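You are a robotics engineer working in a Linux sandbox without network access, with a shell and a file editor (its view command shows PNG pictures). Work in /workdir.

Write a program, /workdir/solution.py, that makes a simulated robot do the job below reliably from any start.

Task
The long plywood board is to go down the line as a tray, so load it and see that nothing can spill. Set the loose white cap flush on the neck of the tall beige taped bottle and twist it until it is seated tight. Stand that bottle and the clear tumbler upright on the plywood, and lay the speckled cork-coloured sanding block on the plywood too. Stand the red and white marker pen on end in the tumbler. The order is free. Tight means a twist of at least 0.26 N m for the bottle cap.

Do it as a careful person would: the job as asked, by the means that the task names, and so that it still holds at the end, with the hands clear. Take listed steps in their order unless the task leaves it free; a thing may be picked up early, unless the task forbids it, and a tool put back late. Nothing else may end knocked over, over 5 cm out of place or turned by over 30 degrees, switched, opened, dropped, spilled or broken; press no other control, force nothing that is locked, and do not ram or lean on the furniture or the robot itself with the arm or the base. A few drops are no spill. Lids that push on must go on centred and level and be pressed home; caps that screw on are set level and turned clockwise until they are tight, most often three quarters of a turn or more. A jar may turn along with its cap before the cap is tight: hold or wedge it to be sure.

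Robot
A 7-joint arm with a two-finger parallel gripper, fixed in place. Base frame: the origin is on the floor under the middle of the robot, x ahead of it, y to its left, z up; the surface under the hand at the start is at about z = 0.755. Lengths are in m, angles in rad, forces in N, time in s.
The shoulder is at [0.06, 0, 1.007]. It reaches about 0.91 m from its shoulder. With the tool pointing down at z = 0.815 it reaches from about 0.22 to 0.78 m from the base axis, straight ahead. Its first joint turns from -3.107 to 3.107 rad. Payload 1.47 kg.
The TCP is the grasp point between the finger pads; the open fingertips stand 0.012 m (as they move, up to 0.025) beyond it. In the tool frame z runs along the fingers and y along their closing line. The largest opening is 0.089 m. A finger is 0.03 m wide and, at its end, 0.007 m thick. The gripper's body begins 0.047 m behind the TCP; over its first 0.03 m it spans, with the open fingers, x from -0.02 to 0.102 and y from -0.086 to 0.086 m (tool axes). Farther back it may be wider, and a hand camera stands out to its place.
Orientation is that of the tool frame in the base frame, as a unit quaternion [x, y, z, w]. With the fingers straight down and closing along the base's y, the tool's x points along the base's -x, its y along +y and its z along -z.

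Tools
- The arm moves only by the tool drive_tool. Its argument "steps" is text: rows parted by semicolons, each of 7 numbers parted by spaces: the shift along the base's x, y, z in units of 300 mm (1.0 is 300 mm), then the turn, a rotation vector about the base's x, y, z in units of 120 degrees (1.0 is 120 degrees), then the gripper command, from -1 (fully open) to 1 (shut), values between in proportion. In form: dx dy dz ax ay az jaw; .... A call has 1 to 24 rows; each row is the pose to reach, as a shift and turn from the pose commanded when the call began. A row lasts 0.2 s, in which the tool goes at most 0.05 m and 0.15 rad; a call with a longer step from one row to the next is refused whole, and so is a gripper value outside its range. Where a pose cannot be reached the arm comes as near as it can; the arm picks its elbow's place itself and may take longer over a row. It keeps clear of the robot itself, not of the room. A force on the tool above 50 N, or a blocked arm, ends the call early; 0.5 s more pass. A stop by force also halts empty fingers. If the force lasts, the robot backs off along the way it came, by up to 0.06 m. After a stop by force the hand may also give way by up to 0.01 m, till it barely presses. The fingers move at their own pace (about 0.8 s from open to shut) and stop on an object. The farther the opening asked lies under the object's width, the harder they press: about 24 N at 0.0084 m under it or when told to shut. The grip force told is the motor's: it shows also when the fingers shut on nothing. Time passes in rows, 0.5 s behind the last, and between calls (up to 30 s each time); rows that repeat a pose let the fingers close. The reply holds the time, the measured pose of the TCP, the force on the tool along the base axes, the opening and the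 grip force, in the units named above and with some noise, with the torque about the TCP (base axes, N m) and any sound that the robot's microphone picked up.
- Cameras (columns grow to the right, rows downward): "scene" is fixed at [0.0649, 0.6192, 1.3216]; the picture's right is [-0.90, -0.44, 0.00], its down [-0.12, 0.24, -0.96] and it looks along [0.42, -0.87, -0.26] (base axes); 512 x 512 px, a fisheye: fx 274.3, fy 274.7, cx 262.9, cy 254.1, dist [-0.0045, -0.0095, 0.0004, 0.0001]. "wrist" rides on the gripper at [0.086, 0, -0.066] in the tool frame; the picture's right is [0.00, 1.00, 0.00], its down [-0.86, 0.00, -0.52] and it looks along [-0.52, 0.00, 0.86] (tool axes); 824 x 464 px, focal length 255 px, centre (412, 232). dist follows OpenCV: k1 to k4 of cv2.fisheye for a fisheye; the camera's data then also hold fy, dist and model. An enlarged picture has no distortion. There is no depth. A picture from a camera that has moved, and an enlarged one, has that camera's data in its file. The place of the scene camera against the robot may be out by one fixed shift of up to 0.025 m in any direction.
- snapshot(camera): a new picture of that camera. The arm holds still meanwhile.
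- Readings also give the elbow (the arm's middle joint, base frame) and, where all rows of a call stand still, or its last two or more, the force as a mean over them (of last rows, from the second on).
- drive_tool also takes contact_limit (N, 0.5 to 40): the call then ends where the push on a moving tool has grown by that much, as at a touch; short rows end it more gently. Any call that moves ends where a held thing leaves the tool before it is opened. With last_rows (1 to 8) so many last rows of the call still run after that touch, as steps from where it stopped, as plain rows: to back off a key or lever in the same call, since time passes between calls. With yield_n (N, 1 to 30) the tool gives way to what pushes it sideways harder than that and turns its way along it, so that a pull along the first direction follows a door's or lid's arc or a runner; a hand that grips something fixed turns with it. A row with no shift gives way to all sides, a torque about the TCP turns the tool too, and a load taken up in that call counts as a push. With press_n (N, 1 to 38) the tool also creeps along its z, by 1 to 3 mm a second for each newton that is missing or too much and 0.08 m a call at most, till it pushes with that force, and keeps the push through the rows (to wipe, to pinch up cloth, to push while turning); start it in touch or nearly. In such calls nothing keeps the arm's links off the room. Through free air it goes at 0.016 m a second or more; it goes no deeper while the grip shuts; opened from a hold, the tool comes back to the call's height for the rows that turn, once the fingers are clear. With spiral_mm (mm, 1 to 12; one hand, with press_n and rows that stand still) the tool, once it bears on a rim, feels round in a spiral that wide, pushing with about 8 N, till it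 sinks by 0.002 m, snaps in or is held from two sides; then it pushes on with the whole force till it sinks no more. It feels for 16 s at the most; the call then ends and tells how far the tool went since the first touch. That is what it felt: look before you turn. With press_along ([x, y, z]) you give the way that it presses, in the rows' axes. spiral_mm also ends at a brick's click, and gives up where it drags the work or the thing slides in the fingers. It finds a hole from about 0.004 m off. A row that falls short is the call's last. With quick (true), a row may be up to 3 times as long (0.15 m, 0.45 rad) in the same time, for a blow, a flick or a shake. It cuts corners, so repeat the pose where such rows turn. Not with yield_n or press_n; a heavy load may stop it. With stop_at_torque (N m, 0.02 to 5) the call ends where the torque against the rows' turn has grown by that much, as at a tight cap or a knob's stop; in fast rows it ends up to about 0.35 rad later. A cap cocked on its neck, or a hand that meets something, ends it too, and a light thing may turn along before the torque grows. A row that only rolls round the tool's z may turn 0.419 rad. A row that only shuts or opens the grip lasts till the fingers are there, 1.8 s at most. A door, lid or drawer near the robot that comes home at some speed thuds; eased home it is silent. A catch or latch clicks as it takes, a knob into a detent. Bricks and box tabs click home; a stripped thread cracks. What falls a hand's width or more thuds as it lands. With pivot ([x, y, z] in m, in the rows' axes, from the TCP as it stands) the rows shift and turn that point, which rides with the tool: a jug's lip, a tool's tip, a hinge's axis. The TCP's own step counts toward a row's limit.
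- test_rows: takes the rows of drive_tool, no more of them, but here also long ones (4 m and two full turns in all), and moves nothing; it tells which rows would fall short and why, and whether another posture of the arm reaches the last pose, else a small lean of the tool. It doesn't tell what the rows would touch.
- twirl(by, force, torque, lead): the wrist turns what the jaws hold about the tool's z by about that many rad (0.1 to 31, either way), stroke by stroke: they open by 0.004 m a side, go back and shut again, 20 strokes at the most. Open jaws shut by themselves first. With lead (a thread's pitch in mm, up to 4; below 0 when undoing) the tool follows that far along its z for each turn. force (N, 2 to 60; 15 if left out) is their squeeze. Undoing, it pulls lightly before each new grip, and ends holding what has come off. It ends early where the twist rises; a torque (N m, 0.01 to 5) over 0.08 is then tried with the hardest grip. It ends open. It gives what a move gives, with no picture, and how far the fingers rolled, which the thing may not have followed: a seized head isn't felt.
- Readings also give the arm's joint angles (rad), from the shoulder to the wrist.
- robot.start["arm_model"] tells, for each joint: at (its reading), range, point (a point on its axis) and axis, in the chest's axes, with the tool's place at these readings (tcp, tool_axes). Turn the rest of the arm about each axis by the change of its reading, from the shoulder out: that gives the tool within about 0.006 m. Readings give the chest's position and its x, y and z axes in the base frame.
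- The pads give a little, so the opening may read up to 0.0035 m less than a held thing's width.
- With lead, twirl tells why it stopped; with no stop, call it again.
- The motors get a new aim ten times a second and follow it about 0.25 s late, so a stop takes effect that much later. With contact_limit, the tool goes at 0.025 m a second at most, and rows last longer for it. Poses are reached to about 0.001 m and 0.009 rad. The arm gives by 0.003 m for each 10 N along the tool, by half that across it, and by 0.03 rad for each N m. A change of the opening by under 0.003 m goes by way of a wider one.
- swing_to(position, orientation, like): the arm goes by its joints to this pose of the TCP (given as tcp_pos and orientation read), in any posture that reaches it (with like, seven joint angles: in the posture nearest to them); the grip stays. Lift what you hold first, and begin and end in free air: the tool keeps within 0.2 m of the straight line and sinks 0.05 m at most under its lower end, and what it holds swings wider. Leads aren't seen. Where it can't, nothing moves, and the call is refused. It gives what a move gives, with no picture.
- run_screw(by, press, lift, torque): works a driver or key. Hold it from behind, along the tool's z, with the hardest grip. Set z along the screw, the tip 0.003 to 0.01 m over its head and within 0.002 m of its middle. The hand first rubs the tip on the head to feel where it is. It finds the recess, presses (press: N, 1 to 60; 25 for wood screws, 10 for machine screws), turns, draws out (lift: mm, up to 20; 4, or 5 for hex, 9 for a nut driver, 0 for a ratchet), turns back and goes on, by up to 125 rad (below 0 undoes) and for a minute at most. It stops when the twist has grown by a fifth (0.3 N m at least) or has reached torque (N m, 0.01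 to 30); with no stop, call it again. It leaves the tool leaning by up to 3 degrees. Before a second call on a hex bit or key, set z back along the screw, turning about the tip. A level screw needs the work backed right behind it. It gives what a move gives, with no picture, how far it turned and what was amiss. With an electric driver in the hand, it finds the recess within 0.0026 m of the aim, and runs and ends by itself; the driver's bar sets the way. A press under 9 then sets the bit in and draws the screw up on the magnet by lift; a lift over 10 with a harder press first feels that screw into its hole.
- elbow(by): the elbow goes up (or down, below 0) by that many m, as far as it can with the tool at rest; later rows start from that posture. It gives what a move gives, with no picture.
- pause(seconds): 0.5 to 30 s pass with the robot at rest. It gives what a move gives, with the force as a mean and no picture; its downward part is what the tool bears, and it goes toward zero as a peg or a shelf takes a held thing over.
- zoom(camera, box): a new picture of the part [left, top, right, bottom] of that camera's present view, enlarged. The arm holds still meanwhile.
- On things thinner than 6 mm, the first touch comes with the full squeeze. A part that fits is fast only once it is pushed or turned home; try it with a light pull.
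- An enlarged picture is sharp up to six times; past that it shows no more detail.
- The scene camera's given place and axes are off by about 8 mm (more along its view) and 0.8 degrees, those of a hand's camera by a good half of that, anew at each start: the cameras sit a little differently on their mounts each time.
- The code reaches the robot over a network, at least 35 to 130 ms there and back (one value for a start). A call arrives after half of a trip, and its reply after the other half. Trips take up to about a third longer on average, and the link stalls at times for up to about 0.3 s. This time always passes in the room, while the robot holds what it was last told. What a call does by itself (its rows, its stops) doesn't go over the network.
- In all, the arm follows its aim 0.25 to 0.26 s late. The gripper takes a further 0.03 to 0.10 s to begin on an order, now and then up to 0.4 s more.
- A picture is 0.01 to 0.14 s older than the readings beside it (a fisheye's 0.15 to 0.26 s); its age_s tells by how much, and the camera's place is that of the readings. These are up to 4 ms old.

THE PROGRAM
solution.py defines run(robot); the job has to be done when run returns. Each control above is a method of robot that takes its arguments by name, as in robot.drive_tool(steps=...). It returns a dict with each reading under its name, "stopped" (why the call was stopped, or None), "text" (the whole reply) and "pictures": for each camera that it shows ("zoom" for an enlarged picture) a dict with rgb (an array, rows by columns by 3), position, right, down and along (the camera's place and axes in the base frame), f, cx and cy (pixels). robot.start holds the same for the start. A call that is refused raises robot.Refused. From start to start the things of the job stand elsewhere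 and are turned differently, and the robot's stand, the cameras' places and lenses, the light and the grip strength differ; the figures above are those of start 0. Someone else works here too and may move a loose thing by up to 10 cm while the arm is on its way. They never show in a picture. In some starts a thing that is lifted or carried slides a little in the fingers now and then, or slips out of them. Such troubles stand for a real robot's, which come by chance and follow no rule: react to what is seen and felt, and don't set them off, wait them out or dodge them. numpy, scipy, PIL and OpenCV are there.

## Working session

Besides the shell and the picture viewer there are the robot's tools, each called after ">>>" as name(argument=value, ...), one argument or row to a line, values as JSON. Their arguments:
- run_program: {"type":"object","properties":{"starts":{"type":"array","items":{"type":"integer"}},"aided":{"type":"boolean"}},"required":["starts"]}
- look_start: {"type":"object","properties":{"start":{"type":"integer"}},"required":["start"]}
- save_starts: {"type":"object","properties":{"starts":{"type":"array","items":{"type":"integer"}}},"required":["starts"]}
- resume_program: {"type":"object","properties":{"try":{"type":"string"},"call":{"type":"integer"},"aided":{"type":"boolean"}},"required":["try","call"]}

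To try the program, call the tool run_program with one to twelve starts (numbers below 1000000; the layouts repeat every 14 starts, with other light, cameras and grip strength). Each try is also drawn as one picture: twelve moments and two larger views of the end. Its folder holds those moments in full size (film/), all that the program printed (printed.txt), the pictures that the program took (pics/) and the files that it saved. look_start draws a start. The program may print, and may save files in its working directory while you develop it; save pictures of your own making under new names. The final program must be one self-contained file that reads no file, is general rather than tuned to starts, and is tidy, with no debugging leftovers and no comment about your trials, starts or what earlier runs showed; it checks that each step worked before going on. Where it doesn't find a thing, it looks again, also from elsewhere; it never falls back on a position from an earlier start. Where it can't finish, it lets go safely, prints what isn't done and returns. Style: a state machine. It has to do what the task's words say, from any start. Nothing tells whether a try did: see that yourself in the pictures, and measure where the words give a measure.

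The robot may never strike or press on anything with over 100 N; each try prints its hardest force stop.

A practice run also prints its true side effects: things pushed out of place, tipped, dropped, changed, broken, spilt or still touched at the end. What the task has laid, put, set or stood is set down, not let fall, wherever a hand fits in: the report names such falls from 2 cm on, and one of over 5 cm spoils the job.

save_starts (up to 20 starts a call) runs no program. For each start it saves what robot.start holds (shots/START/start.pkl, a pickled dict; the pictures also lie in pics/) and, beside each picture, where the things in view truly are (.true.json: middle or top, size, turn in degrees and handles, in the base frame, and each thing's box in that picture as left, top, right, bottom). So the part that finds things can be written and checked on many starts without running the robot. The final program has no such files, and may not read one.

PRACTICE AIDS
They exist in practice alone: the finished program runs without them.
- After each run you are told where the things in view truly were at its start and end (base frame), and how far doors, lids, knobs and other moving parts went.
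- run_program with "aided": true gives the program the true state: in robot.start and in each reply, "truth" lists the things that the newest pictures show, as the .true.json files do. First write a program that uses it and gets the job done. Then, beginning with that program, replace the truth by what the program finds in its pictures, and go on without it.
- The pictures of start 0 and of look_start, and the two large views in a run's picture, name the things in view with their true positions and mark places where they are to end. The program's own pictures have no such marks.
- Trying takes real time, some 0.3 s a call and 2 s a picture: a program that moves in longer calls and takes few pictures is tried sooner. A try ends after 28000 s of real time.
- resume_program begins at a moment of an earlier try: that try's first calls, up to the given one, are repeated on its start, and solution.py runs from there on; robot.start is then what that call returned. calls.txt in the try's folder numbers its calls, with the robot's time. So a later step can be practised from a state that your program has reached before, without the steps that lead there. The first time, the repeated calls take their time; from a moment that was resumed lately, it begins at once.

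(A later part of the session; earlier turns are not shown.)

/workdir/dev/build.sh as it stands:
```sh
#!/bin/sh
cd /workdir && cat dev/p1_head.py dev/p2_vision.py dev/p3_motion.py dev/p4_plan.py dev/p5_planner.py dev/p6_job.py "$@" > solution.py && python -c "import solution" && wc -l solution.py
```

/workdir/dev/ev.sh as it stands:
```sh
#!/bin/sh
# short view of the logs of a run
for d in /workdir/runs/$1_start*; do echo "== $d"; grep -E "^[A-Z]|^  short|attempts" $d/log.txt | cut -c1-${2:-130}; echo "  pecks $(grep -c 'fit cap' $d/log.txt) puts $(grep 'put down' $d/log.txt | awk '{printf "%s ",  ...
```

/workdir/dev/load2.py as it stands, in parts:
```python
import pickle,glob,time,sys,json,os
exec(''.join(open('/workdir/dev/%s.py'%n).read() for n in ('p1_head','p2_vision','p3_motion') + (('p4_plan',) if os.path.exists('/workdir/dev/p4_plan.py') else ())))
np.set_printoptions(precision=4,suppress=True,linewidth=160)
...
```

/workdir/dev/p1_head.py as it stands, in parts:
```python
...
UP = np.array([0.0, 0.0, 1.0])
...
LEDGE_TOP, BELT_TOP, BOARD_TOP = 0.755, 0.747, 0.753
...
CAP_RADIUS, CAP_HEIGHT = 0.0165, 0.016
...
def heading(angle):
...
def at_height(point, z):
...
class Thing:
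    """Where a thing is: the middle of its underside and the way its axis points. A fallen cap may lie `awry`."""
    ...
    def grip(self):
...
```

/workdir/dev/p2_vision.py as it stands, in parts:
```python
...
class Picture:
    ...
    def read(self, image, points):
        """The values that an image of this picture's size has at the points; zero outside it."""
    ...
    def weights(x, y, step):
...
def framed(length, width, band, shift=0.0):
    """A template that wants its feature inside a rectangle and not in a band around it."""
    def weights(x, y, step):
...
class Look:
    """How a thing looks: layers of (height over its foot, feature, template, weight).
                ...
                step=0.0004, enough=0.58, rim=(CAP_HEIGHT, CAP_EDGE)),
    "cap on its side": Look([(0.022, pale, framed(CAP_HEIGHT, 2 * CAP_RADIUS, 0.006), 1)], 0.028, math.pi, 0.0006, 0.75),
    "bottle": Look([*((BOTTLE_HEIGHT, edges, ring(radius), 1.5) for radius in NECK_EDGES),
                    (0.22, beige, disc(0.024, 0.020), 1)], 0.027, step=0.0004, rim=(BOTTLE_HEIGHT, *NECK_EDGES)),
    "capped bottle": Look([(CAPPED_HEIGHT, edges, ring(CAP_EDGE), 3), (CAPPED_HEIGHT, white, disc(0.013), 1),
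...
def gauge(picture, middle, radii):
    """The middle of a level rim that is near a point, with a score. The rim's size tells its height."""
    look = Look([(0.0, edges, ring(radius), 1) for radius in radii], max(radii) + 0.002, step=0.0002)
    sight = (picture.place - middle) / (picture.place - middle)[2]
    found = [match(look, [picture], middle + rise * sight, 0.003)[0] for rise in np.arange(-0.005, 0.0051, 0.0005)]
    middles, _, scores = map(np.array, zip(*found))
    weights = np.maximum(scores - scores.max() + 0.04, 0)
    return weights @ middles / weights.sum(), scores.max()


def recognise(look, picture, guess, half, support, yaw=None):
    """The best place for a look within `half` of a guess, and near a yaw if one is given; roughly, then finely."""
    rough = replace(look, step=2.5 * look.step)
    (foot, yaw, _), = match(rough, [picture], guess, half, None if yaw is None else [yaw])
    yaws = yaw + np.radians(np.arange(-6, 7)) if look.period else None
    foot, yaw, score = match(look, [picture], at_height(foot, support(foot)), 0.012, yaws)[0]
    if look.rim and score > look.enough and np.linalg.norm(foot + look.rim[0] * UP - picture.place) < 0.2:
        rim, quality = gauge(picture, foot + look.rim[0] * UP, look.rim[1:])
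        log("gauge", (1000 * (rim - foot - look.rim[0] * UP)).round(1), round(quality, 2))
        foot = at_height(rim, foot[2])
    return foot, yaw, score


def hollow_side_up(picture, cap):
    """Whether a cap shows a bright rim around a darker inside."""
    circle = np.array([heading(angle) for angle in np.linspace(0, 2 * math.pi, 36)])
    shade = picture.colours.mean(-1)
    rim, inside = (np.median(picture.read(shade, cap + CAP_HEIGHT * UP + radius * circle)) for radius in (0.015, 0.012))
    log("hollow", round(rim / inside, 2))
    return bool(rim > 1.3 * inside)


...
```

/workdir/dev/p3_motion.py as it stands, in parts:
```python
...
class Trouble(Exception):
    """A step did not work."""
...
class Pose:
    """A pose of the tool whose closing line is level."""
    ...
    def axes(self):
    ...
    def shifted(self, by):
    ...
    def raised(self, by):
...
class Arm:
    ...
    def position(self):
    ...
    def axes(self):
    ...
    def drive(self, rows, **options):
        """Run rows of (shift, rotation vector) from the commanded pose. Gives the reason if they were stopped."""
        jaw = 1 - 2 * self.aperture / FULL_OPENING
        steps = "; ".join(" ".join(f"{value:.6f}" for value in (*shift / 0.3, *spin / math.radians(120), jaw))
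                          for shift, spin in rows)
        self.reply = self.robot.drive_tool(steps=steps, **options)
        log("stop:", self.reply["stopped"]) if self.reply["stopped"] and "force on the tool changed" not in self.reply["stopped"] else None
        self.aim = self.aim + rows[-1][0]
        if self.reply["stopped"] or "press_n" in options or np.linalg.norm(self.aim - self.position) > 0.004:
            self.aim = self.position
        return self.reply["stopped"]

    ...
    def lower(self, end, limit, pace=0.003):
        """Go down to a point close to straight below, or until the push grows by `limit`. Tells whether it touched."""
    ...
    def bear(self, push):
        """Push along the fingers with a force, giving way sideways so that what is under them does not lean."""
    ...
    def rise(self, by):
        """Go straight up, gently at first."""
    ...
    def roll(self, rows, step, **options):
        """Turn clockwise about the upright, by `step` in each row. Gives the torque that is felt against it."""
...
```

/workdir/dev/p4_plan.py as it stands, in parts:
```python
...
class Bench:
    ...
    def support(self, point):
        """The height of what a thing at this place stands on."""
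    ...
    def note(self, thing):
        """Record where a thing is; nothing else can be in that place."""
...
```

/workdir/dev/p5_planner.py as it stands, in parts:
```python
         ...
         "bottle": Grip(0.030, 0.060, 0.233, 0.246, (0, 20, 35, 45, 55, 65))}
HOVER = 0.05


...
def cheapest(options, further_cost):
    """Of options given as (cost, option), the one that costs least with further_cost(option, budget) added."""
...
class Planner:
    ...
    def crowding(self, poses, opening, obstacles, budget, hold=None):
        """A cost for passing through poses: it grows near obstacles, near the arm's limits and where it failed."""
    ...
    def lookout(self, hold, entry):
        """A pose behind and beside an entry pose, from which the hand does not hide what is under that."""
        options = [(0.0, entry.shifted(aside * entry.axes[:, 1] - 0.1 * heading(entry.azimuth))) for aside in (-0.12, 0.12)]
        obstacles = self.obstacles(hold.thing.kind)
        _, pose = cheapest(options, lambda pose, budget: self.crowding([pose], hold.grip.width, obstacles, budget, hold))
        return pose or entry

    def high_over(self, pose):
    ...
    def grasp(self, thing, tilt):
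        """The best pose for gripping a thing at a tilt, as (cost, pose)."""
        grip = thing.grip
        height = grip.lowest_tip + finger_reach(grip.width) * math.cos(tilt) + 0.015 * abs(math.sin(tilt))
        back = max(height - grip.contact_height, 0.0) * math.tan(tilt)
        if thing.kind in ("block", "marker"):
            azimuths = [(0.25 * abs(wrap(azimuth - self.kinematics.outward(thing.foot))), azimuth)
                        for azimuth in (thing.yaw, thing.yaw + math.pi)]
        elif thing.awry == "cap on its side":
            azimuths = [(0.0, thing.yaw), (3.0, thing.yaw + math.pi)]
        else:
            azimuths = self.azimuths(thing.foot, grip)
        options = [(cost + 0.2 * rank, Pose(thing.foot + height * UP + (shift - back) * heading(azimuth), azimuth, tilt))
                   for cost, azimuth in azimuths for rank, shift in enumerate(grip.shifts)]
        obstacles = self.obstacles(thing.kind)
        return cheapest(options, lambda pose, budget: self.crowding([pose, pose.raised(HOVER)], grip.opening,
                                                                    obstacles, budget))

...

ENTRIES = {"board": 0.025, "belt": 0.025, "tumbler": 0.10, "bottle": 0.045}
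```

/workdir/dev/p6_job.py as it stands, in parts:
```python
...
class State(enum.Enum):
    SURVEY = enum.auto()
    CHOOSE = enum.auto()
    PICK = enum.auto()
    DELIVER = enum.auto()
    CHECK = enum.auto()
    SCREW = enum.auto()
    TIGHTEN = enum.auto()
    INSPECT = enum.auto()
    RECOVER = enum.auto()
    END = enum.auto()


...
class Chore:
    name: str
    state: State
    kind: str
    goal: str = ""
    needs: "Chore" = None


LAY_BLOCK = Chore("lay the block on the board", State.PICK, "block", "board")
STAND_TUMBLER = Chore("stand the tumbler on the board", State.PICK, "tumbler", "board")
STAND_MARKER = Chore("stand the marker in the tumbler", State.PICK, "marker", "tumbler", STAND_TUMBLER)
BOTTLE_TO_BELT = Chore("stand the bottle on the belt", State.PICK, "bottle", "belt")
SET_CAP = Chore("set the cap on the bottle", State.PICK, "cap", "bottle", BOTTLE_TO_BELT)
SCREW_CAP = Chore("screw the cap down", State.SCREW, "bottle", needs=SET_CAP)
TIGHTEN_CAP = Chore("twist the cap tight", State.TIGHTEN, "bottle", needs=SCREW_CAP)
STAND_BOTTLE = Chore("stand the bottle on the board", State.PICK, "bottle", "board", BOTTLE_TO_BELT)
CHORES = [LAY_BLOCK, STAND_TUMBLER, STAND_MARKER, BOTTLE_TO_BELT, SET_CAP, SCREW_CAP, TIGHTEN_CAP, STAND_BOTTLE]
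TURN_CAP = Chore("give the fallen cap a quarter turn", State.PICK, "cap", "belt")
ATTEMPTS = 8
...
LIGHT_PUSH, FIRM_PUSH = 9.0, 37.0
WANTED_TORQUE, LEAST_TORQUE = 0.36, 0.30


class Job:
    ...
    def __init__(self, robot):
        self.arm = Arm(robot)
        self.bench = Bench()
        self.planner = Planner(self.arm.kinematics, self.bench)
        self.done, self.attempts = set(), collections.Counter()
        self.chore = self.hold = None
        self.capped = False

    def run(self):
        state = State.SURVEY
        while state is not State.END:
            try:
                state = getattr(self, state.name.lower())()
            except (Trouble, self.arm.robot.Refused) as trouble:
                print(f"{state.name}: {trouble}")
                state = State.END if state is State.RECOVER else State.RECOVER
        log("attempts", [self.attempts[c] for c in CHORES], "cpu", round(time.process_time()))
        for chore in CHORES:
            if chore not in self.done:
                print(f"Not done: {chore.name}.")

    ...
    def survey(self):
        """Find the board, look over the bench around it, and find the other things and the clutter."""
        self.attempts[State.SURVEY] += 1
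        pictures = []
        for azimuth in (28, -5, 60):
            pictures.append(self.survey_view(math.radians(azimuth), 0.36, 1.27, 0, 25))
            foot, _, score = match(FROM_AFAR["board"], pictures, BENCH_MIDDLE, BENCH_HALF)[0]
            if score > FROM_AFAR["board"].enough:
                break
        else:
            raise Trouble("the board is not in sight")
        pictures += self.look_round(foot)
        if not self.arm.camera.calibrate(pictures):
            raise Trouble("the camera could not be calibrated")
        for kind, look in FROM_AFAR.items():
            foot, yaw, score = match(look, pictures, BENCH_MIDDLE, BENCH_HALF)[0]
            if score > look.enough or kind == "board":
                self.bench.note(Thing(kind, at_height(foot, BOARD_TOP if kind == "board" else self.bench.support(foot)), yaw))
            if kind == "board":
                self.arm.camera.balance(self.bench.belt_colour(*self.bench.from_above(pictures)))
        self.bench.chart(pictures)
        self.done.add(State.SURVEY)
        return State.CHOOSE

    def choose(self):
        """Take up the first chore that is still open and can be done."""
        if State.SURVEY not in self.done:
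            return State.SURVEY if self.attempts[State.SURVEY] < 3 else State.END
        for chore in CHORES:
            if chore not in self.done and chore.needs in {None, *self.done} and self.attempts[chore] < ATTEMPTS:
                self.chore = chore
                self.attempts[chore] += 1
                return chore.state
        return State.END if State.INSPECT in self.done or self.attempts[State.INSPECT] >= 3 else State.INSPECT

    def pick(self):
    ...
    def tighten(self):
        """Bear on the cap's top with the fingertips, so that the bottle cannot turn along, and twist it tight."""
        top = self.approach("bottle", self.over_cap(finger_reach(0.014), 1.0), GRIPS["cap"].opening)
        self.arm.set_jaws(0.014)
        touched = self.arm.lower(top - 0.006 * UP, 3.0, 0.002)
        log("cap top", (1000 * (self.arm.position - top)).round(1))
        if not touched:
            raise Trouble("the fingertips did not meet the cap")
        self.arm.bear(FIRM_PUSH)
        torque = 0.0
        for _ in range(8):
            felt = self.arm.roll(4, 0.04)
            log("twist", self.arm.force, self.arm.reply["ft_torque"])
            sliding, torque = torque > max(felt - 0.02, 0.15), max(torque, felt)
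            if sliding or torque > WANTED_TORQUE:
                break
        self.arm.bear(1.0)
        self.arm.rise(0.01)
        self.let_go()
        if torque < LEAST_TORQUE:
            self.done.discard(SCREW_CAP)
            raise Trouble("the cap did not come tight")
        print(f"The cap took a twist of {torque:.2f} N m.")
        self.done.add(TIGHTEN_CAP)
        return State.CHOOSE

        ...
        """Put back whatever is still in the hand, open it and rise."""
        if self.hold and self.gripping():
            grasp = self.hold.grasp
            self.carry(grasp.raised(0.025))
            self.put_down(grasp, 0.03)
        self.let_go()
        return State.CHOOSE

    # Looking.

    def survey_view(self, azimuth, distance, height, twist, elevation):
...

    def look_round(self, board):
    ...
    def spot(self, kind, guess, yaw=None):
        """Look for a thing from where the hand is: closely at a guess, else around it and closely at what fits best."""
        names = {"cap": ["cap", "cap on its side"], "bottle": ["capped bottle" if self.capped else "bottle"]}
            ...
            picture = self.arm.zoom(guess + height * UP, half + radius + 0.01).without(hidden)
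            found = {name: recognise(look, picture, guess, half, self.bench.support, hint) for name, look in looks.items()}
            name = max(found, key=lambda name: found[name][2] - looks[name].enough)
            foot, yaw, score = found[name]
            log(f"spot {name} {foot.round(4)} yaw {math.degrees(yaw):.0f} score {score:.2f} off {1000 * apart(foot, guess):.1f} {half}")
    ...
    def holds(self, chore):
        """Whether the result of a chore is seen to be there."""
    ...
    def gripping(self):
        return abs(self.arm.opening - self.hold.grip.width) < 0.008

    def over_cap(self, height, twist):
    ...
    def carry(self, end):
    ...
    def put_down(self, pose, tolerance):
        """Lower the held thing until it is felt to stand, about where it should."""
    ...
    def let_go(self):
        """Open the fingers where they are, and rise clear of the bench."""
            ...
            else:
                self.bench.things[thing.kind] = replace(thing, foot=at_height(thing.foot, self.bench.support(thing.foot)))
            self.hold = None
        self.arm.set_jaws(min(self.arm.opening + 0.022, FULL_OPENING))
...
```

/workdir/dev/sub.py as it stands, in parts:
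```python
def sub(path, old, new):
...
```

```bash
cd /workdir; mkdir -p dev/bak; cp dev/p?_*.py dev/bak/; cat > /tmp/ed1.py <<'EOF'
import sys; sys.path.insert(0, 'dev')
from sub import sub
P = 'p6_job'
sub(P, '''    RECOVER = enum.auto()
    END''', '''    RECOVER = enum.auto()
    RELEASE = enum.auto()
    END''')
sub(P, '''    name: str
    state: State
    kind: str
    goal: str = ""
''', '''    """A part of the job: the state it begins in, the thing it is about, where that goes, and what must come first."""
    name: str
    state: State
    kind: str = ""
    goal: str = ""
''')
sub(P, '''LAY_BLOCK = Chore("lay the block on the board", State.PICK, "block", "board")
STAND_TUMBLER = Chore("stand the tumbler on the board", State.PICK, "tumbler", "board")
''', '''FIND_THINGS = Chore("find the board and the things for it", State.SURVEY)
LAY_BLOCK = Chore("lay the block on the board", State.PICK, "block", "board", FIND_THINGS)
STAND_TUMBLER = Chore("stand the tumbler on the board", State.PICK, "tumbler", "board", FIND_THINGS)
''')
sub(P, '''State.PICK, "bottle", "belt")
''', '''State.PICK, "bottle", "belt", FIND_THINGS)
''')
sub(P, '''State.SCREW, "bottle", needs=SET_CAP)''', '''State.SCREW, needs=SET_CAP)''')
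sub(P, '''State.TIGHTEN, "bottle", needs=SCREW_CAP)''', '''State.TIGHTEN, needs=SCREW_CAP)''')
sub(P, '''CHORES = [LAY_BLOCK, STAND_TUMBLER, STAND_MARKER, BOTTLE_TO_BELT, SET_CAP, SCREW_CAP, TIGHTEN_CAP, STAND_BOTTLE]
''', '''CHECK_LOAD = Chore("look over the loaded board", State.INSPECT, needs=FIND_THINGS)
CHORES = [FIND_THINGS, LAY_BLOCK, STAND_TUMBLER, STAND_MARKER, BOTTLE_TO_BELT, SET_CAP, SCREW_CAP, TIGHTEN_CAP,
          STAND_BOTTLE, CHECK_LOAD]
''')
sub(P, '''WANTED_TORQUE, LEAST_TORQUE = 0.36, 0.30
''', '''
# Twists in N m. The cap counts as tight once two readings lie well above the 0.26 that is asked for.
SEATED_TORQUE, TIGHT_TORQUE = 0.18, 0.31
''')
sub(P, '''        self.capped = False

    def run(self):
        state = State.SURVEY
''', '''        self.capped = False
        self.twists = []

    def run(self):
        state, after_trouble = State.CHOOSE, {State.RECOVER: State.RELEASE, State.RELEASE: State.END}
''')
sub(P, '''            except (Trouble, self.arm.robot.Refused) as trouble:
                print(f"{state.name}: {trouble}")
                state = State.END if state is State.RECOVER else State.RECOVER
''', '''            except Exception as trouble:
                print(f"{state.name}: {trouble}")
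                log("TRACE", traceback.format_exc() if not isinstance(trouble, Trouble) else "")
                state = after_trouble.get(state, State.RECOVER)
''')
sub(P, '''        self.attempts[State.SURVEY] += 1
''', '')
sub(P, '''                self.bench.note(Thing(kind, at_height(foot, BOARD_TOP if kind == "board" else self.bench.support(foot)), yaw))
''', '''                height = BOARD_TOP if kind == "board" else self.bench.support(foot)
                self.bench.note(Thing(kind, at_height(foot, height), yaw))
''')
sub(P, '''        self.done.add(State.SURVEY)
''', '''        self.done.add(FIND_THINGS)
''')
sub(P, '''        if State.SURVEY not in self.done:
            return State.SURVEY if self.attempts[State.SURVEY] < 3 else State.END
''', '')
sub(P, '''        return State.END if State.INSPECT in self.done or self.attempts[State.INSPECT] >= 3 else State.INSPECT
''', '''        return State.END
''')
s = open('dev/p6_job.py').read()
a, b = s.index('        touched = self.arm.lower(top - 0.006'), s.index('    # Looking.')
s = s[:a] + '''        if not self.arm.lower(top - 0.006 * UP, 3.0, 0.002):
            raise Trouble("the fingertips did not meet the cap")
        flush = self.arm.position[2] < top[2] + 0.0012
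        log("cap top", (1000 * (self.arm.position - top)).round(1))
        self.arm.bear(FIRM_PUSH)
        torque = 0.0
        for _ in range(8):
            felt = self.arm.roll(4, 0.04)
            log("twist", self.arm.force, self.arm.reply["ft_torque"])
            sliding, torque = torque > max(felt - 0.02, 0.15), max(torque, felt)
            if felt > TIGHT_TORQUE:
                self.twists.append(felt)
            if sliding or len(self.twists) >= 2:
                break
        self.arm.bear(1.0)
        self.arm.rise(0.01)
        self.let_go()
        if not flush or torque < SEATED_TORQUE and not self.twists:
            self.done.discard(SCREW_CAP)
            raise Trouble("the cap is not down on its seat")
        if len(self.twists) >= 2:
            print(f"The cap took a twist of {max(self.twists):.2f} N m.")
            self.done.add(TIGHTEN_CAP)
        return State.CHOOSE

    def inspect(self):
        """Look at the loaded board once more, and open again any chore whose result has not lasted."""
        undone = {chore for chore in (LAY_BLOCK, STAND_TUMBLER, STAND_MARKER, STAND_BOTTLE)
                  if chore in self.done and not self.holds(chore)}
        self.done -= undone
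        if not undone:
            self.done.add(CHECK_LOAD)
        return State.CHOOSE

    def recover(self):
        """Put back whatever is still in the hand, open it and rise."""
        if self.gripping():
            self.carry(self.hold.grasp.raised(0.025))
            self.put_down(self.hold.grasp, 0.03)
        self.let_go()
        return State.CHOOSE

    def release(self):
        """With no way back, lower what is held where it is until it rests, and let it go there."""
        if self.gripping():
            self.arm.lower(at_height(self.arm.position, BELT_TOP), 3.0)
        self.let_go()
        return State.CHOOSE

''' + s[b:]
open('dev/p6_job.py', 'w').write(s)
sub(P, '''        return abs(self.arm.opening - self.hold.grip.width) < 0.008
''', '''        return self.hold is not None and abs(self.arm.opening - self.hold.grip.width) < 0.008
''')
sub(P, '''        """Look for a thing from where the hand is: closely at a guess, else around it and closely at what fits best."""''',
 '''        """Look for a thing from where the hand is: closely at a guess, else around it and at what fits best there."""''')
sub(P, '''            found = {name: recognise(look, picture, guess, half, self.bench.support, hint) for name, look in looks.items()}
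''', '''            found = {name: recognise(look, picture, guess, half, self.bench.support, hint)
                     for name, look in looks.items()}
''')
sub(P, '''                self.bench.things[thing.kind] = replace(thing, foot=at_height(thing.foot, self.bench.support(thing.foot)))
''', '''                foot = at_height(thing.foot, self.bench.support(thing.foot))
                self.bench.things[thing.kind] = replace(thing, foot=foot)
''')
sub('p2_vision', '''    "cap on its side": Look([(0.022, pale, framed(CAP_HEIGHT, 2 * CAP_RADIUS, 0.006), 1)], 0.028, math.pi, 0.0006, 0.75),
''', '''    "cap on its side": Look([(0.022, pale, framed(CAP_HEIGHT, 2 * CAP_RADIUS, 0.006), 1)], 0.028, math.pi,
                            step=0.0006, enough=0.75),
''')
sub('p2_vision', '''    """The middle of a level rim that is near a point, with a score. The rim's size tells its height."""''',
 '''    """The middle of a level rim that is near a point. The rim's size tells its height."""''')
sub('p2_vision', '''    return weights @ middles / weights.sum(), scores.max()
''', '''    return weights @ middles / weights.sum()
''')
sub('p2_vision', '''        rim, quality = gauge(picture, foot + look.rim[0] * UP, look.rim[1:])
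        log("gauge", (1000 * (rim - foot - look.rim[0] * UP)).round(1), round(quality, 2))
        foot = at_height(rim, foot[2])
''', '''        foot = at_height(gauge(picture, foot + look.rim[0] * UP, look.rim[1:]), foot[2])
''')
sub('p2_vision', '''    rim, inside = (np.median(picture.read(shade, cap + CAP_HEIGHT * UP + radius * circle)) for radius in (0.015, 0.012))
''', '''    top = cap + CAP_HEIGHT * UP
    rim, inside = (np.median(picture.read(shade, top + radius * circle)) for radius in (0.015, 0.012))
''')
sub('p3_motion', '''        log("stop:", self.reply["stopped"]) if self.reply["stopped"] and "force on the tool changed" not in self.reply["stopped"] else None
''', '''        log(*(["stop:", self.reply["stopped"]] if self.reply["stopped"] and "force on the tool changed" not in self.reply["stopped"] else []))
''')
sub('p5_planner', '''        options = [(0.0, entry.shifted(aside * entry.axes[:, 1] - 0.1 * heading(entry.azimuth))) for aside in (-0.12, 0.12)]
        obstacles = self.obstacles(hold.thing.kind)
        _, pose = cheapest(options, lambda pose, budget: self.crowding([pose], hold.grip.width, obstacles, budget, hold))
        return pose or entry
''', '''        behind = entry.shifted(-0.1 * heading(entry.azimuth))
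        options = [(0.0, behind.shifted(aside * entry.axes[:, 1])) for aside in (-0.12, 0.12)]
        obstacles, width = self.obstacles(hold.thing.kind), hold.grip.width
        _, pose = cheapest(options, lambda pose, budget: self.crowding([pose], width, obstacles, budget, hold))
        return pose or entry
''')
sub('p5_planner', '''        options = [(cost + 0.2 * rank, Pose(thing.foot + height * UP + (shift - back) * heading(azimuth), azimuth, tilt))
''', '''        over = thing.foot + height * UP
        options = [(cost + 0.2 * rank, Pose(over + (shift - back) * heading(azimuth), azimuth, tilt))
''')
sub('p5_planner', '''

ENTRIES = {"board": 0.025, "belt": 0.025, "tumbler": 0.10, "bottle": 0.045}
''', '')
sub('p5_planner', '''HOVER = 0.05
''', '''
# How high the hand stops for a look over what it is going to grip, and over each goal before it sets a thing down.
HOVER = 0.05
ENTRIES = {"board": 0.025, "belt": 0.025, "tumbler": 0.10, "bottle": 0.045}
''')
EOF
python /tmp/ed1.py
cat > dev/log.py <<'EOF'


import time, traceback
np.set_printoptions(precision=4, suppress=True, linewidth=200)
_lines = []
_print = print
def log(*a):
    if a and a != ("TRACE", ""): _lines.append('  ' + ' '.join(str(x) for x in a))
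def print(*a):
    _lines.append(' '.join(str(x) for x in a)); _print(*a)
_run = run
def run(robot):
    try:
        _run(robot)
    finally:
        open('log.txt', 'w').write('\n'.join(_lines) + '\n')
EOF
cat > dev/final.sh <<'EOF'
#!/bin/sh
# final build: no log lines
cd /workdir && cat dev/p1_head.py dev/p2_vision.py dev/p3_motion.py dev/p4_plan.py dev/p5_planner.py dev/p6_job.py | grep -vE '^\s*log\(' | cat -s > /tmp/final0.py
python - <<'PY'
import re
s = ''.join(open('/workdir/dev/%s.py' % p).read() for p in 'p1_head p2_vision p3_motion p4_plan p5_planner p6_job'.split())
s = re.sub(r'(?m)^\s*?^ +log\(.*\n', lambda m: m.group(0)[:len(m.group(0)) - len(m.group(0).lstrip('\n'))], s)
s = re.sub(r'\n{4,}', '\n\n\n', s)
open('/workdir/solution.py', 'w').write(s)
PY
python -c "import solution" && wc -l solution.py && awk 'length > 120 {print "long", FNR}' solution.py; grep -n "log(" solution.py | grep -v "np.log"; python -m pyflakes solution.py 2>/dev/null
EOF
chmod +x dev/final.sh; dev/final.sh; sed -i 's/\^  short|attempts/^  short|attempts|TRACE/' dev/ev.sh; dev/build.sh dev/log.py; python -c "import pyflakes" ; python -c "import pycodestyle"
```

```text
1504 solution.py
1537 solution.pyTraceback (most recent call last):
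  File "<string>", line 1, in <module>
    import pyflakes
ModuleNotFoundError: No module named 'pyflakes'
Traceback (most recent call last):
  File "<string>", line 1, in <module>
    import pycodestyle
ModuleNotFoundError: No module named 'pycodestyle'
```

>>> run_program(
  starts=[39,52,53,54,55,56,57,58],
)

```text
start 39: the program ran to its end; ended at 548 s after 333 calls; force stops 0; side effects: none; picture: runs/031_start39/film.png
truly, at the start (base frame, m): taped bottle middle [0.374, -0.237, 0.881], turned 138.0 degrees; sanding block middle [0.387, 0.221, 0.77], turned -82.0 degrees; long plywood offcut middle [0.746, 0.097, 0.75], turned 179.0 degrees; tumbler middle [0.228, -0.069, 0.801], turned 5.0 degrees; marker pen middle [0.397, 0.377, 0.764], turned 94.0 degrees
truly, at the end (base frame, m): taped bottle middle [0.748, 0.206, 0.879], turned 137.0 degrees; sanding block middle [0.743, -0.011, 0.768], turned 179.0 degrees; long plywood offcut middle [0.746, 0.097, 0.75], turned 179.0 degrees; tumbler middle [0.75, 0.099, 0.799], turned 163.0 degrees; marker pen middle [0.769, 0.102, 0.83], turned 9.0 degrees; bottle cap middle [0.748, 0.206, 1.001], turned -179.0 degrees; left-foot lasted shoe middle [0.711, 0.45, 0.79], turned 178.0 degrees
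truly, parts that move: pliers handle turns from 0 (shut) to 30 (open) degrees: 0 at the start, 0 to 0 on the way, 0 at the end
DELIVER: a move was stopped: stopped in row 3: the held thing left the tool; the commanded pose is now the measured one
PICK: the marker is no longer in sight
The cap took a twist of 0.39 N m.

start 52: the program ran to its end; ended at 530 s after 319 calls; force stops 0; side effects: none; picture: runs/031_start52/film.png
truly, at the start (base frame, m): taped bottle middle [0.411, -0.268, 0.881], turned -68.0 degrees; sanding block middle [0.523, 0.392, 0.77], turned -101.0 degrees; long plywood offcut middle [0.683, 0.208, 0.75], turned -180.0 degrees; tumbler middle [0.533, 0.089, 0.801], turned -91.0 degrees; marker pen middle [0.52, 0.549, 0.764], turned 102.0 degrees
truly, at the end (base frame, m): taped bottle middle [0.683, 0.321, 0.879], turned -37.0 degrees; sanding block middle [0.682, 0.099, 0.768], turned 177.0 degrees; long plywood offcut middle [0.683, 0.208, 0.75], turned -180.0 degrees; tumbler middle [0.686, 0.21, 0.799], turned -83.0 degrees; marker pen middle [0.703, 0.218, 0.828], turned -161.0 degrees; bottle cap middle [0.683, 0.321, 1.002], turned -166.0 degrees; ink pad middle [0.475, 0.244, 0.763], turned 90.0 degrees; left-foot lasted shoe middle [0.861, 0.45, 0.79], turned 178.0 degrees
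truly, parts that move: pliers handle turns from 0 (shut) to 30 (open) degrees: 0 at the start, 0 to 0 on the way, 0 at the end
DELIVER: a move was stopped: stopped in row 10: the held thing left the tool; the commanded pose is now the measured one
The cap took a twist of 0.37 N m.

start 53: the program ran to its end; ended at 505 s after 286 calls; force stops 0; side effects: none; picture: runs/031_start53/film.png
truly, at the start (base frame, m): taped bottle middle [0.374, -0.237, 0.881], turned 138.0 degrees; sanding block middle [0.387, 0.221, 0.77], turned -82.0 degrees; long plywood offcut middle [0.746, 0.097, 0.75], turned 179.0 degrees; tumbler middle [0.228, -0.069, 0.801], turned 5.0 degrees; marker pen middle [0.397, 0.377, 0.764], turned 94.0 degrees; bottle cap middle [0.3, -0.174, 0.763], turned 90.0 degrees
truly, at the end (base frame, m): taped bottle middle [0.749, 0.207, 0.879], turned 134.0 degrees; sanding block middle [0.744, -0.012, 0.768], turned 179.0 degrees; long plywood offcut middle [0.746, 0.097, 0.75], turned 179.0 degrees; tumbler middle [0.749, 0.099, 0.799], turned 173.0 degrees; marker pen middle [0.763, 0.103, 0.826], turned 12.0 degrees; bottle cap middle [0.749, 0.207, 1.001], turned -173.0 degrees; left-foot lasted shoe middle [0.711, 0.45, 0.79], turned 178.0 degrees
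truly, parts that move: pliers handle turns from 0 (shut) to 30 (open) degrees: 0 at the start, 0 to 0 on the way, 0 at the end
The cap took a twist of 0.49 N m.

start 54: the program ran to its end; ended at 503 s after 304 calls; force stops 0; side effects: none; picture: runs/031_start54/film.png
truly, at the start (base frame, m): taped bottle middle [0.324, -0.368, 0.881], turned -29.0 degrees; sanding block middle [0.355, 0.183, 0.77], turned 98.0 degrees; long plywood offcut middle [0.741, 0.022, 0.75], turned 163.0 degrees; tumbler middle [0.223, -0.128, 0.801], turned -169.0 degrees; marker pen middle [0.37, 0.343, 0.764], turned 102.0 degrees; bottle cap middle [0.3, -0.217, 0.763], turned 90.0 degrees; ink pad middle [0.325, 0.038, 0.763], turned 90.0 degrees
truly, at the end (base frame, m): taped bottle middle [0.772, 0.128, 0.879], turned -22.0 degrees; sanding block middle [0.712, -0.085, 0.768], turned -19.0 degrees; long plywood offcut middle [0.741, 0.022, 0.75], turned 163.0 degrees; tumbler middle [0.741, 0.021, 0.799], turned 94.0 degrees; marker pen middle [0.755, 0.016, 0.826], turned -3.0 degrees; bottle cap middle [0.772, 0.128, 1.001], turned 176.0 degrees; left-foot lasted shoe middle [0.711, 0.35, 0.79], turned 178.0 degrees
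truly, parts that move: pliers handle turns from 0 (shut) to 30 (open) degrees: 0 at the start, 0 to 0 on the way, 0 at the end
PICK: the tumbler has been moved
The cap took a twist of 0.44 N m.

start 55: the program ran to its end; ended at 456 s after 277 calls; force stops 0; side effects: none; picture: runs/031_start55/film.png
truly, at the start (base frame, m): taped bottle middle [0.468, 0.064, 0.881], turned -50.0 degrees; sanding block middle [0.189, 0.455, 0.77], turned 143.0 degrees; long plywood offcut middle [0.593, 0.469, 0.75], turned 54.0 degrees; tumbler middle [0.424, 0.24, 0.801], turned -23.0 degrees; marker pen middle [0.086, 0.578, 0.764], turned 147.0 degrees
truly, at the end (base frame, m): taped bottle middle [0.683, 0.403, 0.879], turned -57.0 degrees; sanding block middle [0.504, 0.532, 0.768], turned 50.0 degrees; long plywood offcut middle [0.593, 0.469, 0.75], turned 54.0 degrees; tumbler middle [0.595, 0.468, 0.799], turned -15.0 degrees; marker pen middle [0.612, 0.479, 0.83], turned 40.0 degrees; bottle cap middle [0.683, 0.403, 1.002], turned -143.0 degrees
truly, parts that move: pliers handle turns from 0 (shut) to 30 (open) degrees: 0 at the start, 0 to 0 on the way, 0 at the end
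The cap took a twist of 0.36 N m.

start 56: the program ran to its end; ended at 569 s after 323 calls; force stops 0; side effects: none; picture: runs/031_start56/film.png
truly, at the start (base frame, m): taped bottle middle [0.515, 0.113, 0.881], turned -154.0 degrees; sanding block middle [0.142, 0.501, 0.77], turned 143.0 degrees; long plywood offcut middle [0.619, 0.521, 0.75], turned -123.0 degrees; tumbler middle [0.281, 0.231, 0.801], turned 92.0 degrees; marker pen middle [0.063, 0.612, 0.764], turned 95.0 degrees
truly, at the end (base frame, m): taped bottle middle [0.529, 0.582, 0.879], turned -176.0 degrees; sanding block middle [0.709, 0.46, 0.768], turned 58.0 degrees; long plywood offcut middle [0.619, 0.521, 0.75], turned -123.0 degrees; tumbler middle [0.617, 0.521, 0.799], turned 177.0 degrees; marker pen middle [0.626, 0.53, 0.825], turned 44.0 degrees; bottle cap middle [0.529, 0.582, 1.002], turned -169.0 degrees
truly, parts that move: pliers handle turns from 0 (shut) to 30 (open) degrees: 0 at the start, 0 to 0 on the way, 0 at the end
The cap took a twist of 0.40 N m.

start 57: the program ran to its end; ended at 518 s after 318 calls; force stops 0; side effects: none; picture: runs/031_start57/film.png
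truly, at the start (base frame, m): taped bottle middle [0.525, 0.03, 0.881], turned -51.0 degrees; sanding block middle [0.219, 0.495, 0.77], turned 143.0 degrees; long plywood offcut middle [0.431, 0.529, 0.75], turned -128.0 degrees; tumbler middle [0.407, 0.244, 0.801], turned 130.0 degrees; marker pen middle [0.117, 0.619, 0.764], turned 147.0 degrees; ink pad middle [0.301, 0.371, 0.763], turned 135.0 degrees; bottle cap middle [0.463, 0.173, 0.763], turned 135.0 degrees
truly, at the end (base frame, m): taped bottle middle [0.519, 0.461, 0.879], turned -80.0 degrees; sanding block middle [0.343, 0.596, 0.768], turned 53.0 degrees; long plywood offcut middle [0.431, 0.529, 0.75], turned -128.0 degrees; tumbler middle [0.431, 0.531, 0.799], turned 151.0 degrees; marker pen middle [0.441, 0.538, 0.824], turned 46.0 degrees; bottle cap middle [0.519, 0.461, 1.002], turned -179.0 degrees; ink pad middle [0.301, 0.371, 0.763], turned 135.0 degrees
truly, parts that move: pliers handle turns from 0 (shut) to 30 (open) degrees: 0 at the start, 0 to 0 on the way, 0 at the end
The cap took a twist of 0.42 N m.

start 58: the program ran to its end; ended at 592 s after 343 calls; force stops 0; side effects: none; picture: runs/031_start58/film.png
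truly, at the start (base frame, m): taped bottle middle [0.549, 0.277, 0.881], turned -88.0 degrees; sanding block middle [0.255, 0.558, 0.77], turned 139.0 degrees; long plywood offcut middle [0.578, 0.619, 0.75], turned -117.0 degrees; tumbler middle [0.371, 0.283, 0.801], turned -141.0 degrees; marker pen middle [0.153, 0.653, 0.764], turned 147.0 degrees
truly, at the end (base frame, m): taped bottle middle [0.675, 0.569, 0.879], turned -127.0 degrees; sanding block middle [0.481, 0.67, 0.768], turned 58.0 degrees; long plywood offcut middle [0.578, 0.619, 0.75], turned -117.0 degrees; tumbler middle [0.581, 0.623, 0.799], turned -154.0 degrees; marker pen middle [0.593, 0.64, 0.83], turned -125.0 degrees; bottle cap middle [0.675, 0.569, 1.002], turned -166.0 degrees
truly, parts that move: pliers handle turns from 0 (shut) to 30 (open) degrees: 0 at the start, 0 to 0 on the way, 0 at the end
DELIVER: a move was stopped: stopped in row 3: the held thing left the tool; the commanded pose is now the measured one
The cap took a twist of 0.42 N m.
DELIVER: the board is no longer in sight
```

```bash
cd /workdir; dev/ev.sh 031; grep -B12 -A12 "board is no longer" runs/031_start58/log.txt | cut -c1-200
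```

```text
== /workdir/runs/031_start39
DELIVER: a move was stopped: stopped in row 3: the held thing left the tool; the commanded pose is now the measured one
PICK: the marker is no longer in sight
The cap took a twist of 0.39 N m.
  attempts [1, 1, 2, 2, 1, 1, 1, 1, 1, 1] cpu 97
  pecks 1 puts 0.2 0.2 -0.7 -0.2 0.1  twists 0.31] 0.39] 0.33] 
== /workdir/runs/031_start52
DELIVER: a move was stopped: stopped in row 10: the held thing left the tool; the commanded pose is now the measured one
The cap took a twist of 0.37 N m.
  attempts [1, 1, 1, 1, 2, 1, 1, 2, 1, 1] cpu 80
  pecks 1 puts -0.2 0.2 1.4 0.3 0.2  twists 0.32] 0.31] 0.37] 
== /workdir/runs/031_start53
The cap took a twist of 0.49 N m.
  attempts [1, 1, 1, 1, 1, 1, 1, 1, 1, 1] cpu 69
  pecks 6 puts 0.4 0.5 -2.1 0.0 0.1  twists 0.28] 0.4] 0.49] 
== /workdir/runs/031_start54
PICK: the tumbler has been moved
The cap took a twist of 0.44 N m.
  attempts [1, 1, 2, 1, 1, 1, 1, 1, 1, 1] cpu 78
  pecks 3 puts -0.1 0.2 -3.2 0.0 0.1  twists 0.22] 0.44] 0.4] 
== /workdir/runs/031_start55
The cap took a twist of 0.36 N m.
  attempts [1, 1, 1, 1, 1, 1, 1, 1, 1, 1] cpu 63
  pecks 2 puts 7.3 0.1 -3.1 0.1 -0.1  twists 0.36] 0.35] 
== /workdir/runs/031_start56
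The cap took a twist of 0.40 N m.
  attempts [1, 1, 1, 1, 1, 1, 1, 3, 1, 1] cpu 68
  pecks 5 puts -0.1 1.2 -1.4 0.2 -0.1  twists 0.26] -0.02] 0.32] 0.29] 0.4] 
== /workdir/runs/031_start57
The cap took a twist of 0.42 N m.
  attempts [1, 1, 1, 1, 1, 1, 1, 3, 1, 1] cpu 63
  pecks 1 puts 0.1 -0.0 -2.3 0.2 0.2  twists 0.23] 0.37] 0.27] 0.17] 0.23] 0.23] 0.42] 
== /workdir/runs/031_start58
DELIVER: a move was stopped: stopped in row 3: the held thing left the tool; the commanded pose is now the measured one
The cap took a twist of 0.42 N m.
DELIVER: the board is no longer in sight
  attempts [1, 1, 1, 1, 2, 1, 1, 2, 2, 1] cpu 86
  pecks 1 puts -0.0 4.9 4.7 0.1 0.0 0.0  twists 0.24] 0.39] 0.29] 0.42] 
  bear 1.0 1 [ 0.11 -0.05  1.23]
The cap took a twist of 0.42 N m.
  spot board [0.5781 0.6186 0.753 ] yaw 153 score 0.98 off 0.8 0.012
  spot capped bottle [0.6001 0.3386 0.747 ] yaw 0 score 0.91 off 0.4 0.012
  spot capped bottle [0.6003 0.3388 0.747 ] yaw 0 score 0.87 off 0.3 0.012
  spot capped bottle [0.6001 0.3387 0.747 ] yaw 0 score 0.82 off 0.2 0.012
  grasp bottle [ 0. 45.] 0.0324 27.9 [0.628, 0.11, -0.065, 2.169, 0.056, 0.079, -0.044]
  route [([0.588, 0.331, 1.041], 0.0), ([0.666, 0.559, 1.041], 0.0), ([0.666, 0.559, 1.039], 0.0)]
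   [0.738, 0.789, 0.01, 1.052, -0.014, 0.513, 0.007]
  spot board [0.5764 0.62   0.753 ] yaw 153 score 0.58 off 2.2 0.012
  spot board [0.576  0.6199 0.753 ] yaw 153 score 0.57 off 2.5 0.12
  spot board [0.5765 0.6198 0.753 ] yaw 153 score 0.59 off 0.5 0.012
DELIVER: the board is no longer in sight
  route [([0.666, 0.559, 1.041], 0.0), ([0.588, 0.331, 1.041], 0.0), ([0.588, 0.331, 1.033], 0.0)]
   [0.595, 0.07, -0.033, 2.142, 0.005, 0.143, -0.002]
  put down True 0.0 [-0.2 -0.7 -2.2] 0.0319
  spot board [0.5784 0.6185 0.753 ] yaw 153 score 0.98 off 0.3 0.012
  spot capped bottle [0.6   0.338 0.747] yaw 0 score 0.91 off 1.2 0.012
  spot capped bottle [0.6001 0.3381 0.747 ] yaw 0 score 0.85 off 0.1 0.012
  spot capped bottle [0.6001 0.3386 0.747 ] yaw 0 score 0.82 off 0.5 0.012
  grasp bottle [-0. 45.] 0.032 27.5 [0.623, 0.106, -0.065, 2.175, -0.003, 0.073, 0.01]
  route [([0.587, 0.33, 1.041], -0.0), ([0.665, 0.558, 1.041], 0.0), ([0.665, 0.558, 1.039], 0.0)]
   [0.733, 0.787, 0.023, 1.056, -0.031, 0.515, 0.019]
  spot board [0.5762 0.6198 0.753 ] yaw 153 score 0.61 off 2.5 0.012
  route [([0.665, 0.558, 1.039], 0.0)]
```

View /workdir/runs/031_start58/film.png

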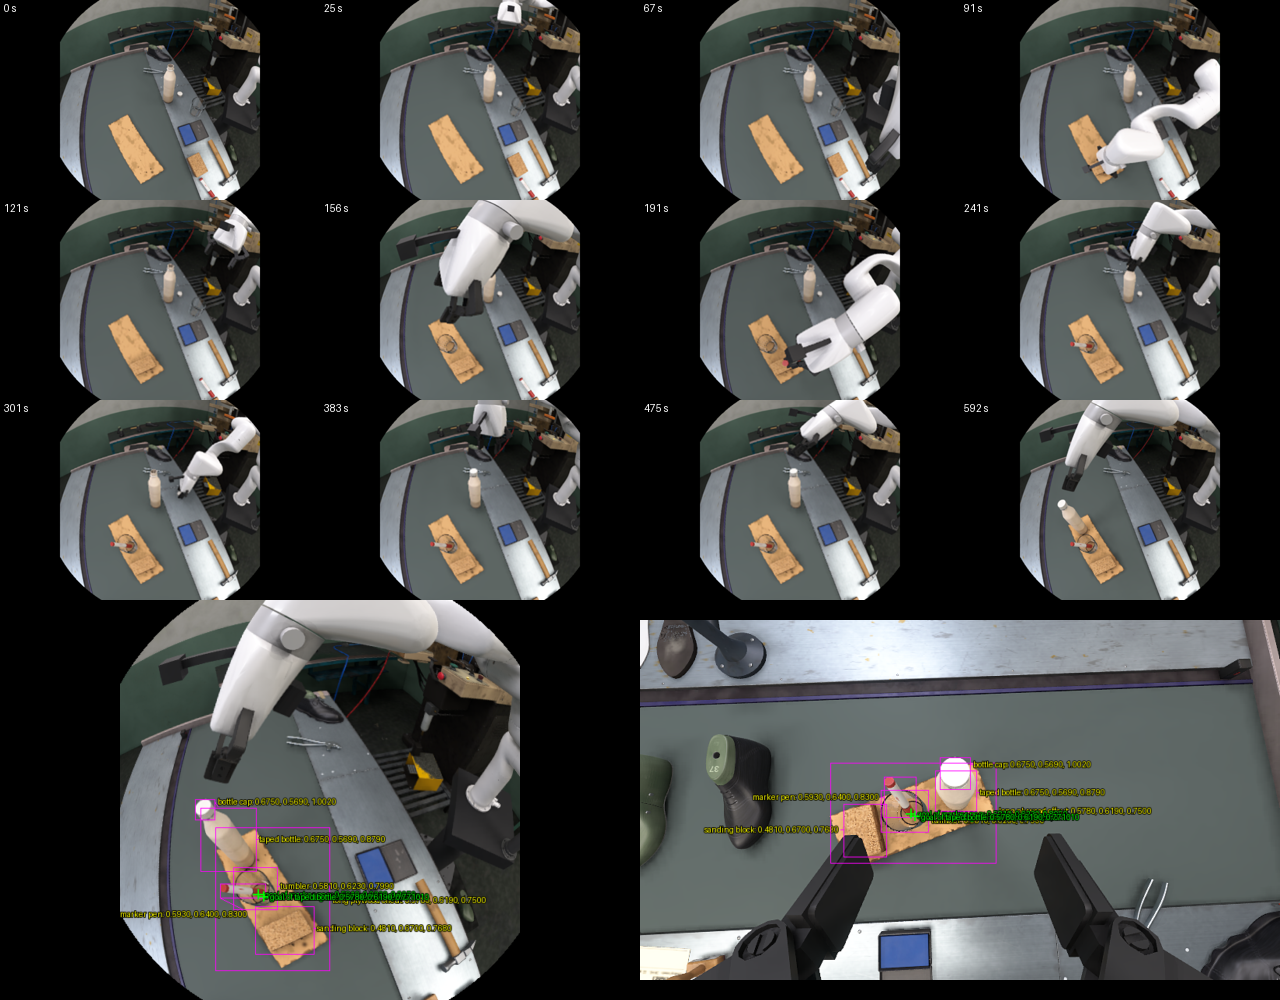

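```bash
cd /workdir; python - <<'EOF'
import glob,re
for d in sorted(glob.glob('runs/02[569]*')+glob.glob('runs/031*')):
    try: L=open(d+'/log.txt').read().split('\n')
    except: continue
    out=[];k=''
    for i,l in enumerate(L):
        if l.startswith('  grasp'): k=l.split()[1]
        if 'spot board' in l and L[i-2].startswith('  route'):
            m=re.search(r'score (\S+) off (\S+)',l); out.append(f'{k}:{m[1]}/{m[2]}')
    print(d[5:],*out)
EOF
ls runs/031_start58/pics | tail -30 | tr '\n' ' '
```

```text
025_start33 block:0.99/0.9 tumbler:1.00/0.5 bottle:0.98/0.6
025_start34 block:0.99/0.9 tumbler:0.99/0.9 bottle:0.78/2.8
026_start37 block:0.98/1.8 tumbler:0.98/0.8 bottle:0.98/0.6
026_start38 block:0.99/1.6 tumbler:0.96/0.1 bottle:0.98/0.1
026_start39 block:0.99/1.8 tumbler:0.98/0.5
026_start40 block:0.98/1.7 tumbler:0.98/0.4 bottle:0.99/0.8
026_start41 block:0.98/1.4 tumbler:0.98/1.4 bottle:0.98/0.6
026_start42 block:0.98/1.6 tumbler:0.98/0.8 bottle:0.98/0.5
026_start43 block:0.98/2.0 tumbler:0.99/1.3 tumbler:0.99/1.3 bottle:0.98/1.2
026_start44 block:0.99/1.1 tumbler:0.99/1.1 bottle:0.65/3.2
029_start39 block:0.99/1.6 tumbler:0.98/0.6
029_start45 block:1.00/1.4 tumbler:0.99/0.8 bottle:0.60/2.1
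029_start46 block:0.98/0.7 tumbler:0.99/1.3 bottle:0.99/0.7
029_start47 block:0.99/2.7 tumbler:0.99/0.8 bottle:0.99/0.3
029_start48 block:0.99/0.9 tumbler:0.99/0.8 bottle:0.77/1.8
029_start49 block:0.99/1.0 tumbler:1.00/0.2 bottle:0.99/0.4
029_start50 block:0.99/1.9 tumbler:0.95/0.2 bottle:0.91/2.7
029_start51 block:0.99/1.5 tumbler:0.98/1.2 bottle:0.98/0.8
031_start39 block:0.99/2.2 tumbler:0.95/0.6 bottle:0.98/0.8
031_start52 block:0.98/1.8 tumbler:0.98/0.9 bottle:0.98/0.1
031_start53 block:0.98/2.2 tumbler:0.94/0.6 bottle:0.98/0.4
031_start54 block:0.98/1.0 tumbler:0.98/1.0 bottle:0.99/0.7
031_start55 block:0.99/1.8 tumbler:0.99/1.4 bottle:0.98/0.6
031_start56 block:0.99/0.8 tumbler:0.99/0.9 bottle:0.98/0.7
031_start57 block:0.97/1.5 tumbler:0.99/1.3 bottle:0.98/1.2
031_start58 block:0.99/1.0 tumbler:0.98/0.9 bottle:0.58/2.2 bottle:0.61/2.5
334_zoom.json 334_zoom.png 337_zoom.json 337_zoom.png 343_zoom.json 343_zoom.png 346_zoom.json 346_zoom.png 352_zoom.json 352_zoom.png 362_zoom.json 362_zoom.png 364_zoom.json 364_zoom.png 367_zoom.json 367_zoom.png 369_zoom.json 369_zoom.png 372_zoom.json 372_zoom.png 374_zoom.json 374_zoom.png 377_zoom.json 377_zoom.png 380_zoom.json 380_zoom.png 383_zoom.json 383_zoom.png 385_zoom.json 385_zoom.png 
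```

```bash
cd /workdir; python dev/mont.py /tmp/m.png 2 600 runs/031_start58/pics/34[36]_zoom.png runs/031_start58/pics/352_zoom.png runs/031_start58/pics/33[47]_zoom.png runs/031_start58/pics/362_zoom.png; grep -n zoom runs/031_start58/calls.txt | tail -22 | cut -c1-100
```

```text
262:262 461.9 s zoom
265:265 466.6 s zoom
270:270 479.2 s zoom
273:273 484.8 s zoom
279:279 495.1 s zoom
281:281 497.0 s zoom
283:283 499.8 s zoom
294:294 519.8 s zoom
297:297 524.4 s zoom
302:302 536.9 s zoom
305:305 542.5 s zoom
311:311 553.0 s zoom
320:320 567.3 s zoom
322:322 568.9 s zoom
325:325 572.0 s zoom
327:327 575.0 s zoom
330:330 578.3 s zoom
332:332 579.7 s zoom
335:335 582.5 s zoom
338:338 586.2 s zoom
341:341 590.1 s zoom
343:343 591.6 s zoom
```

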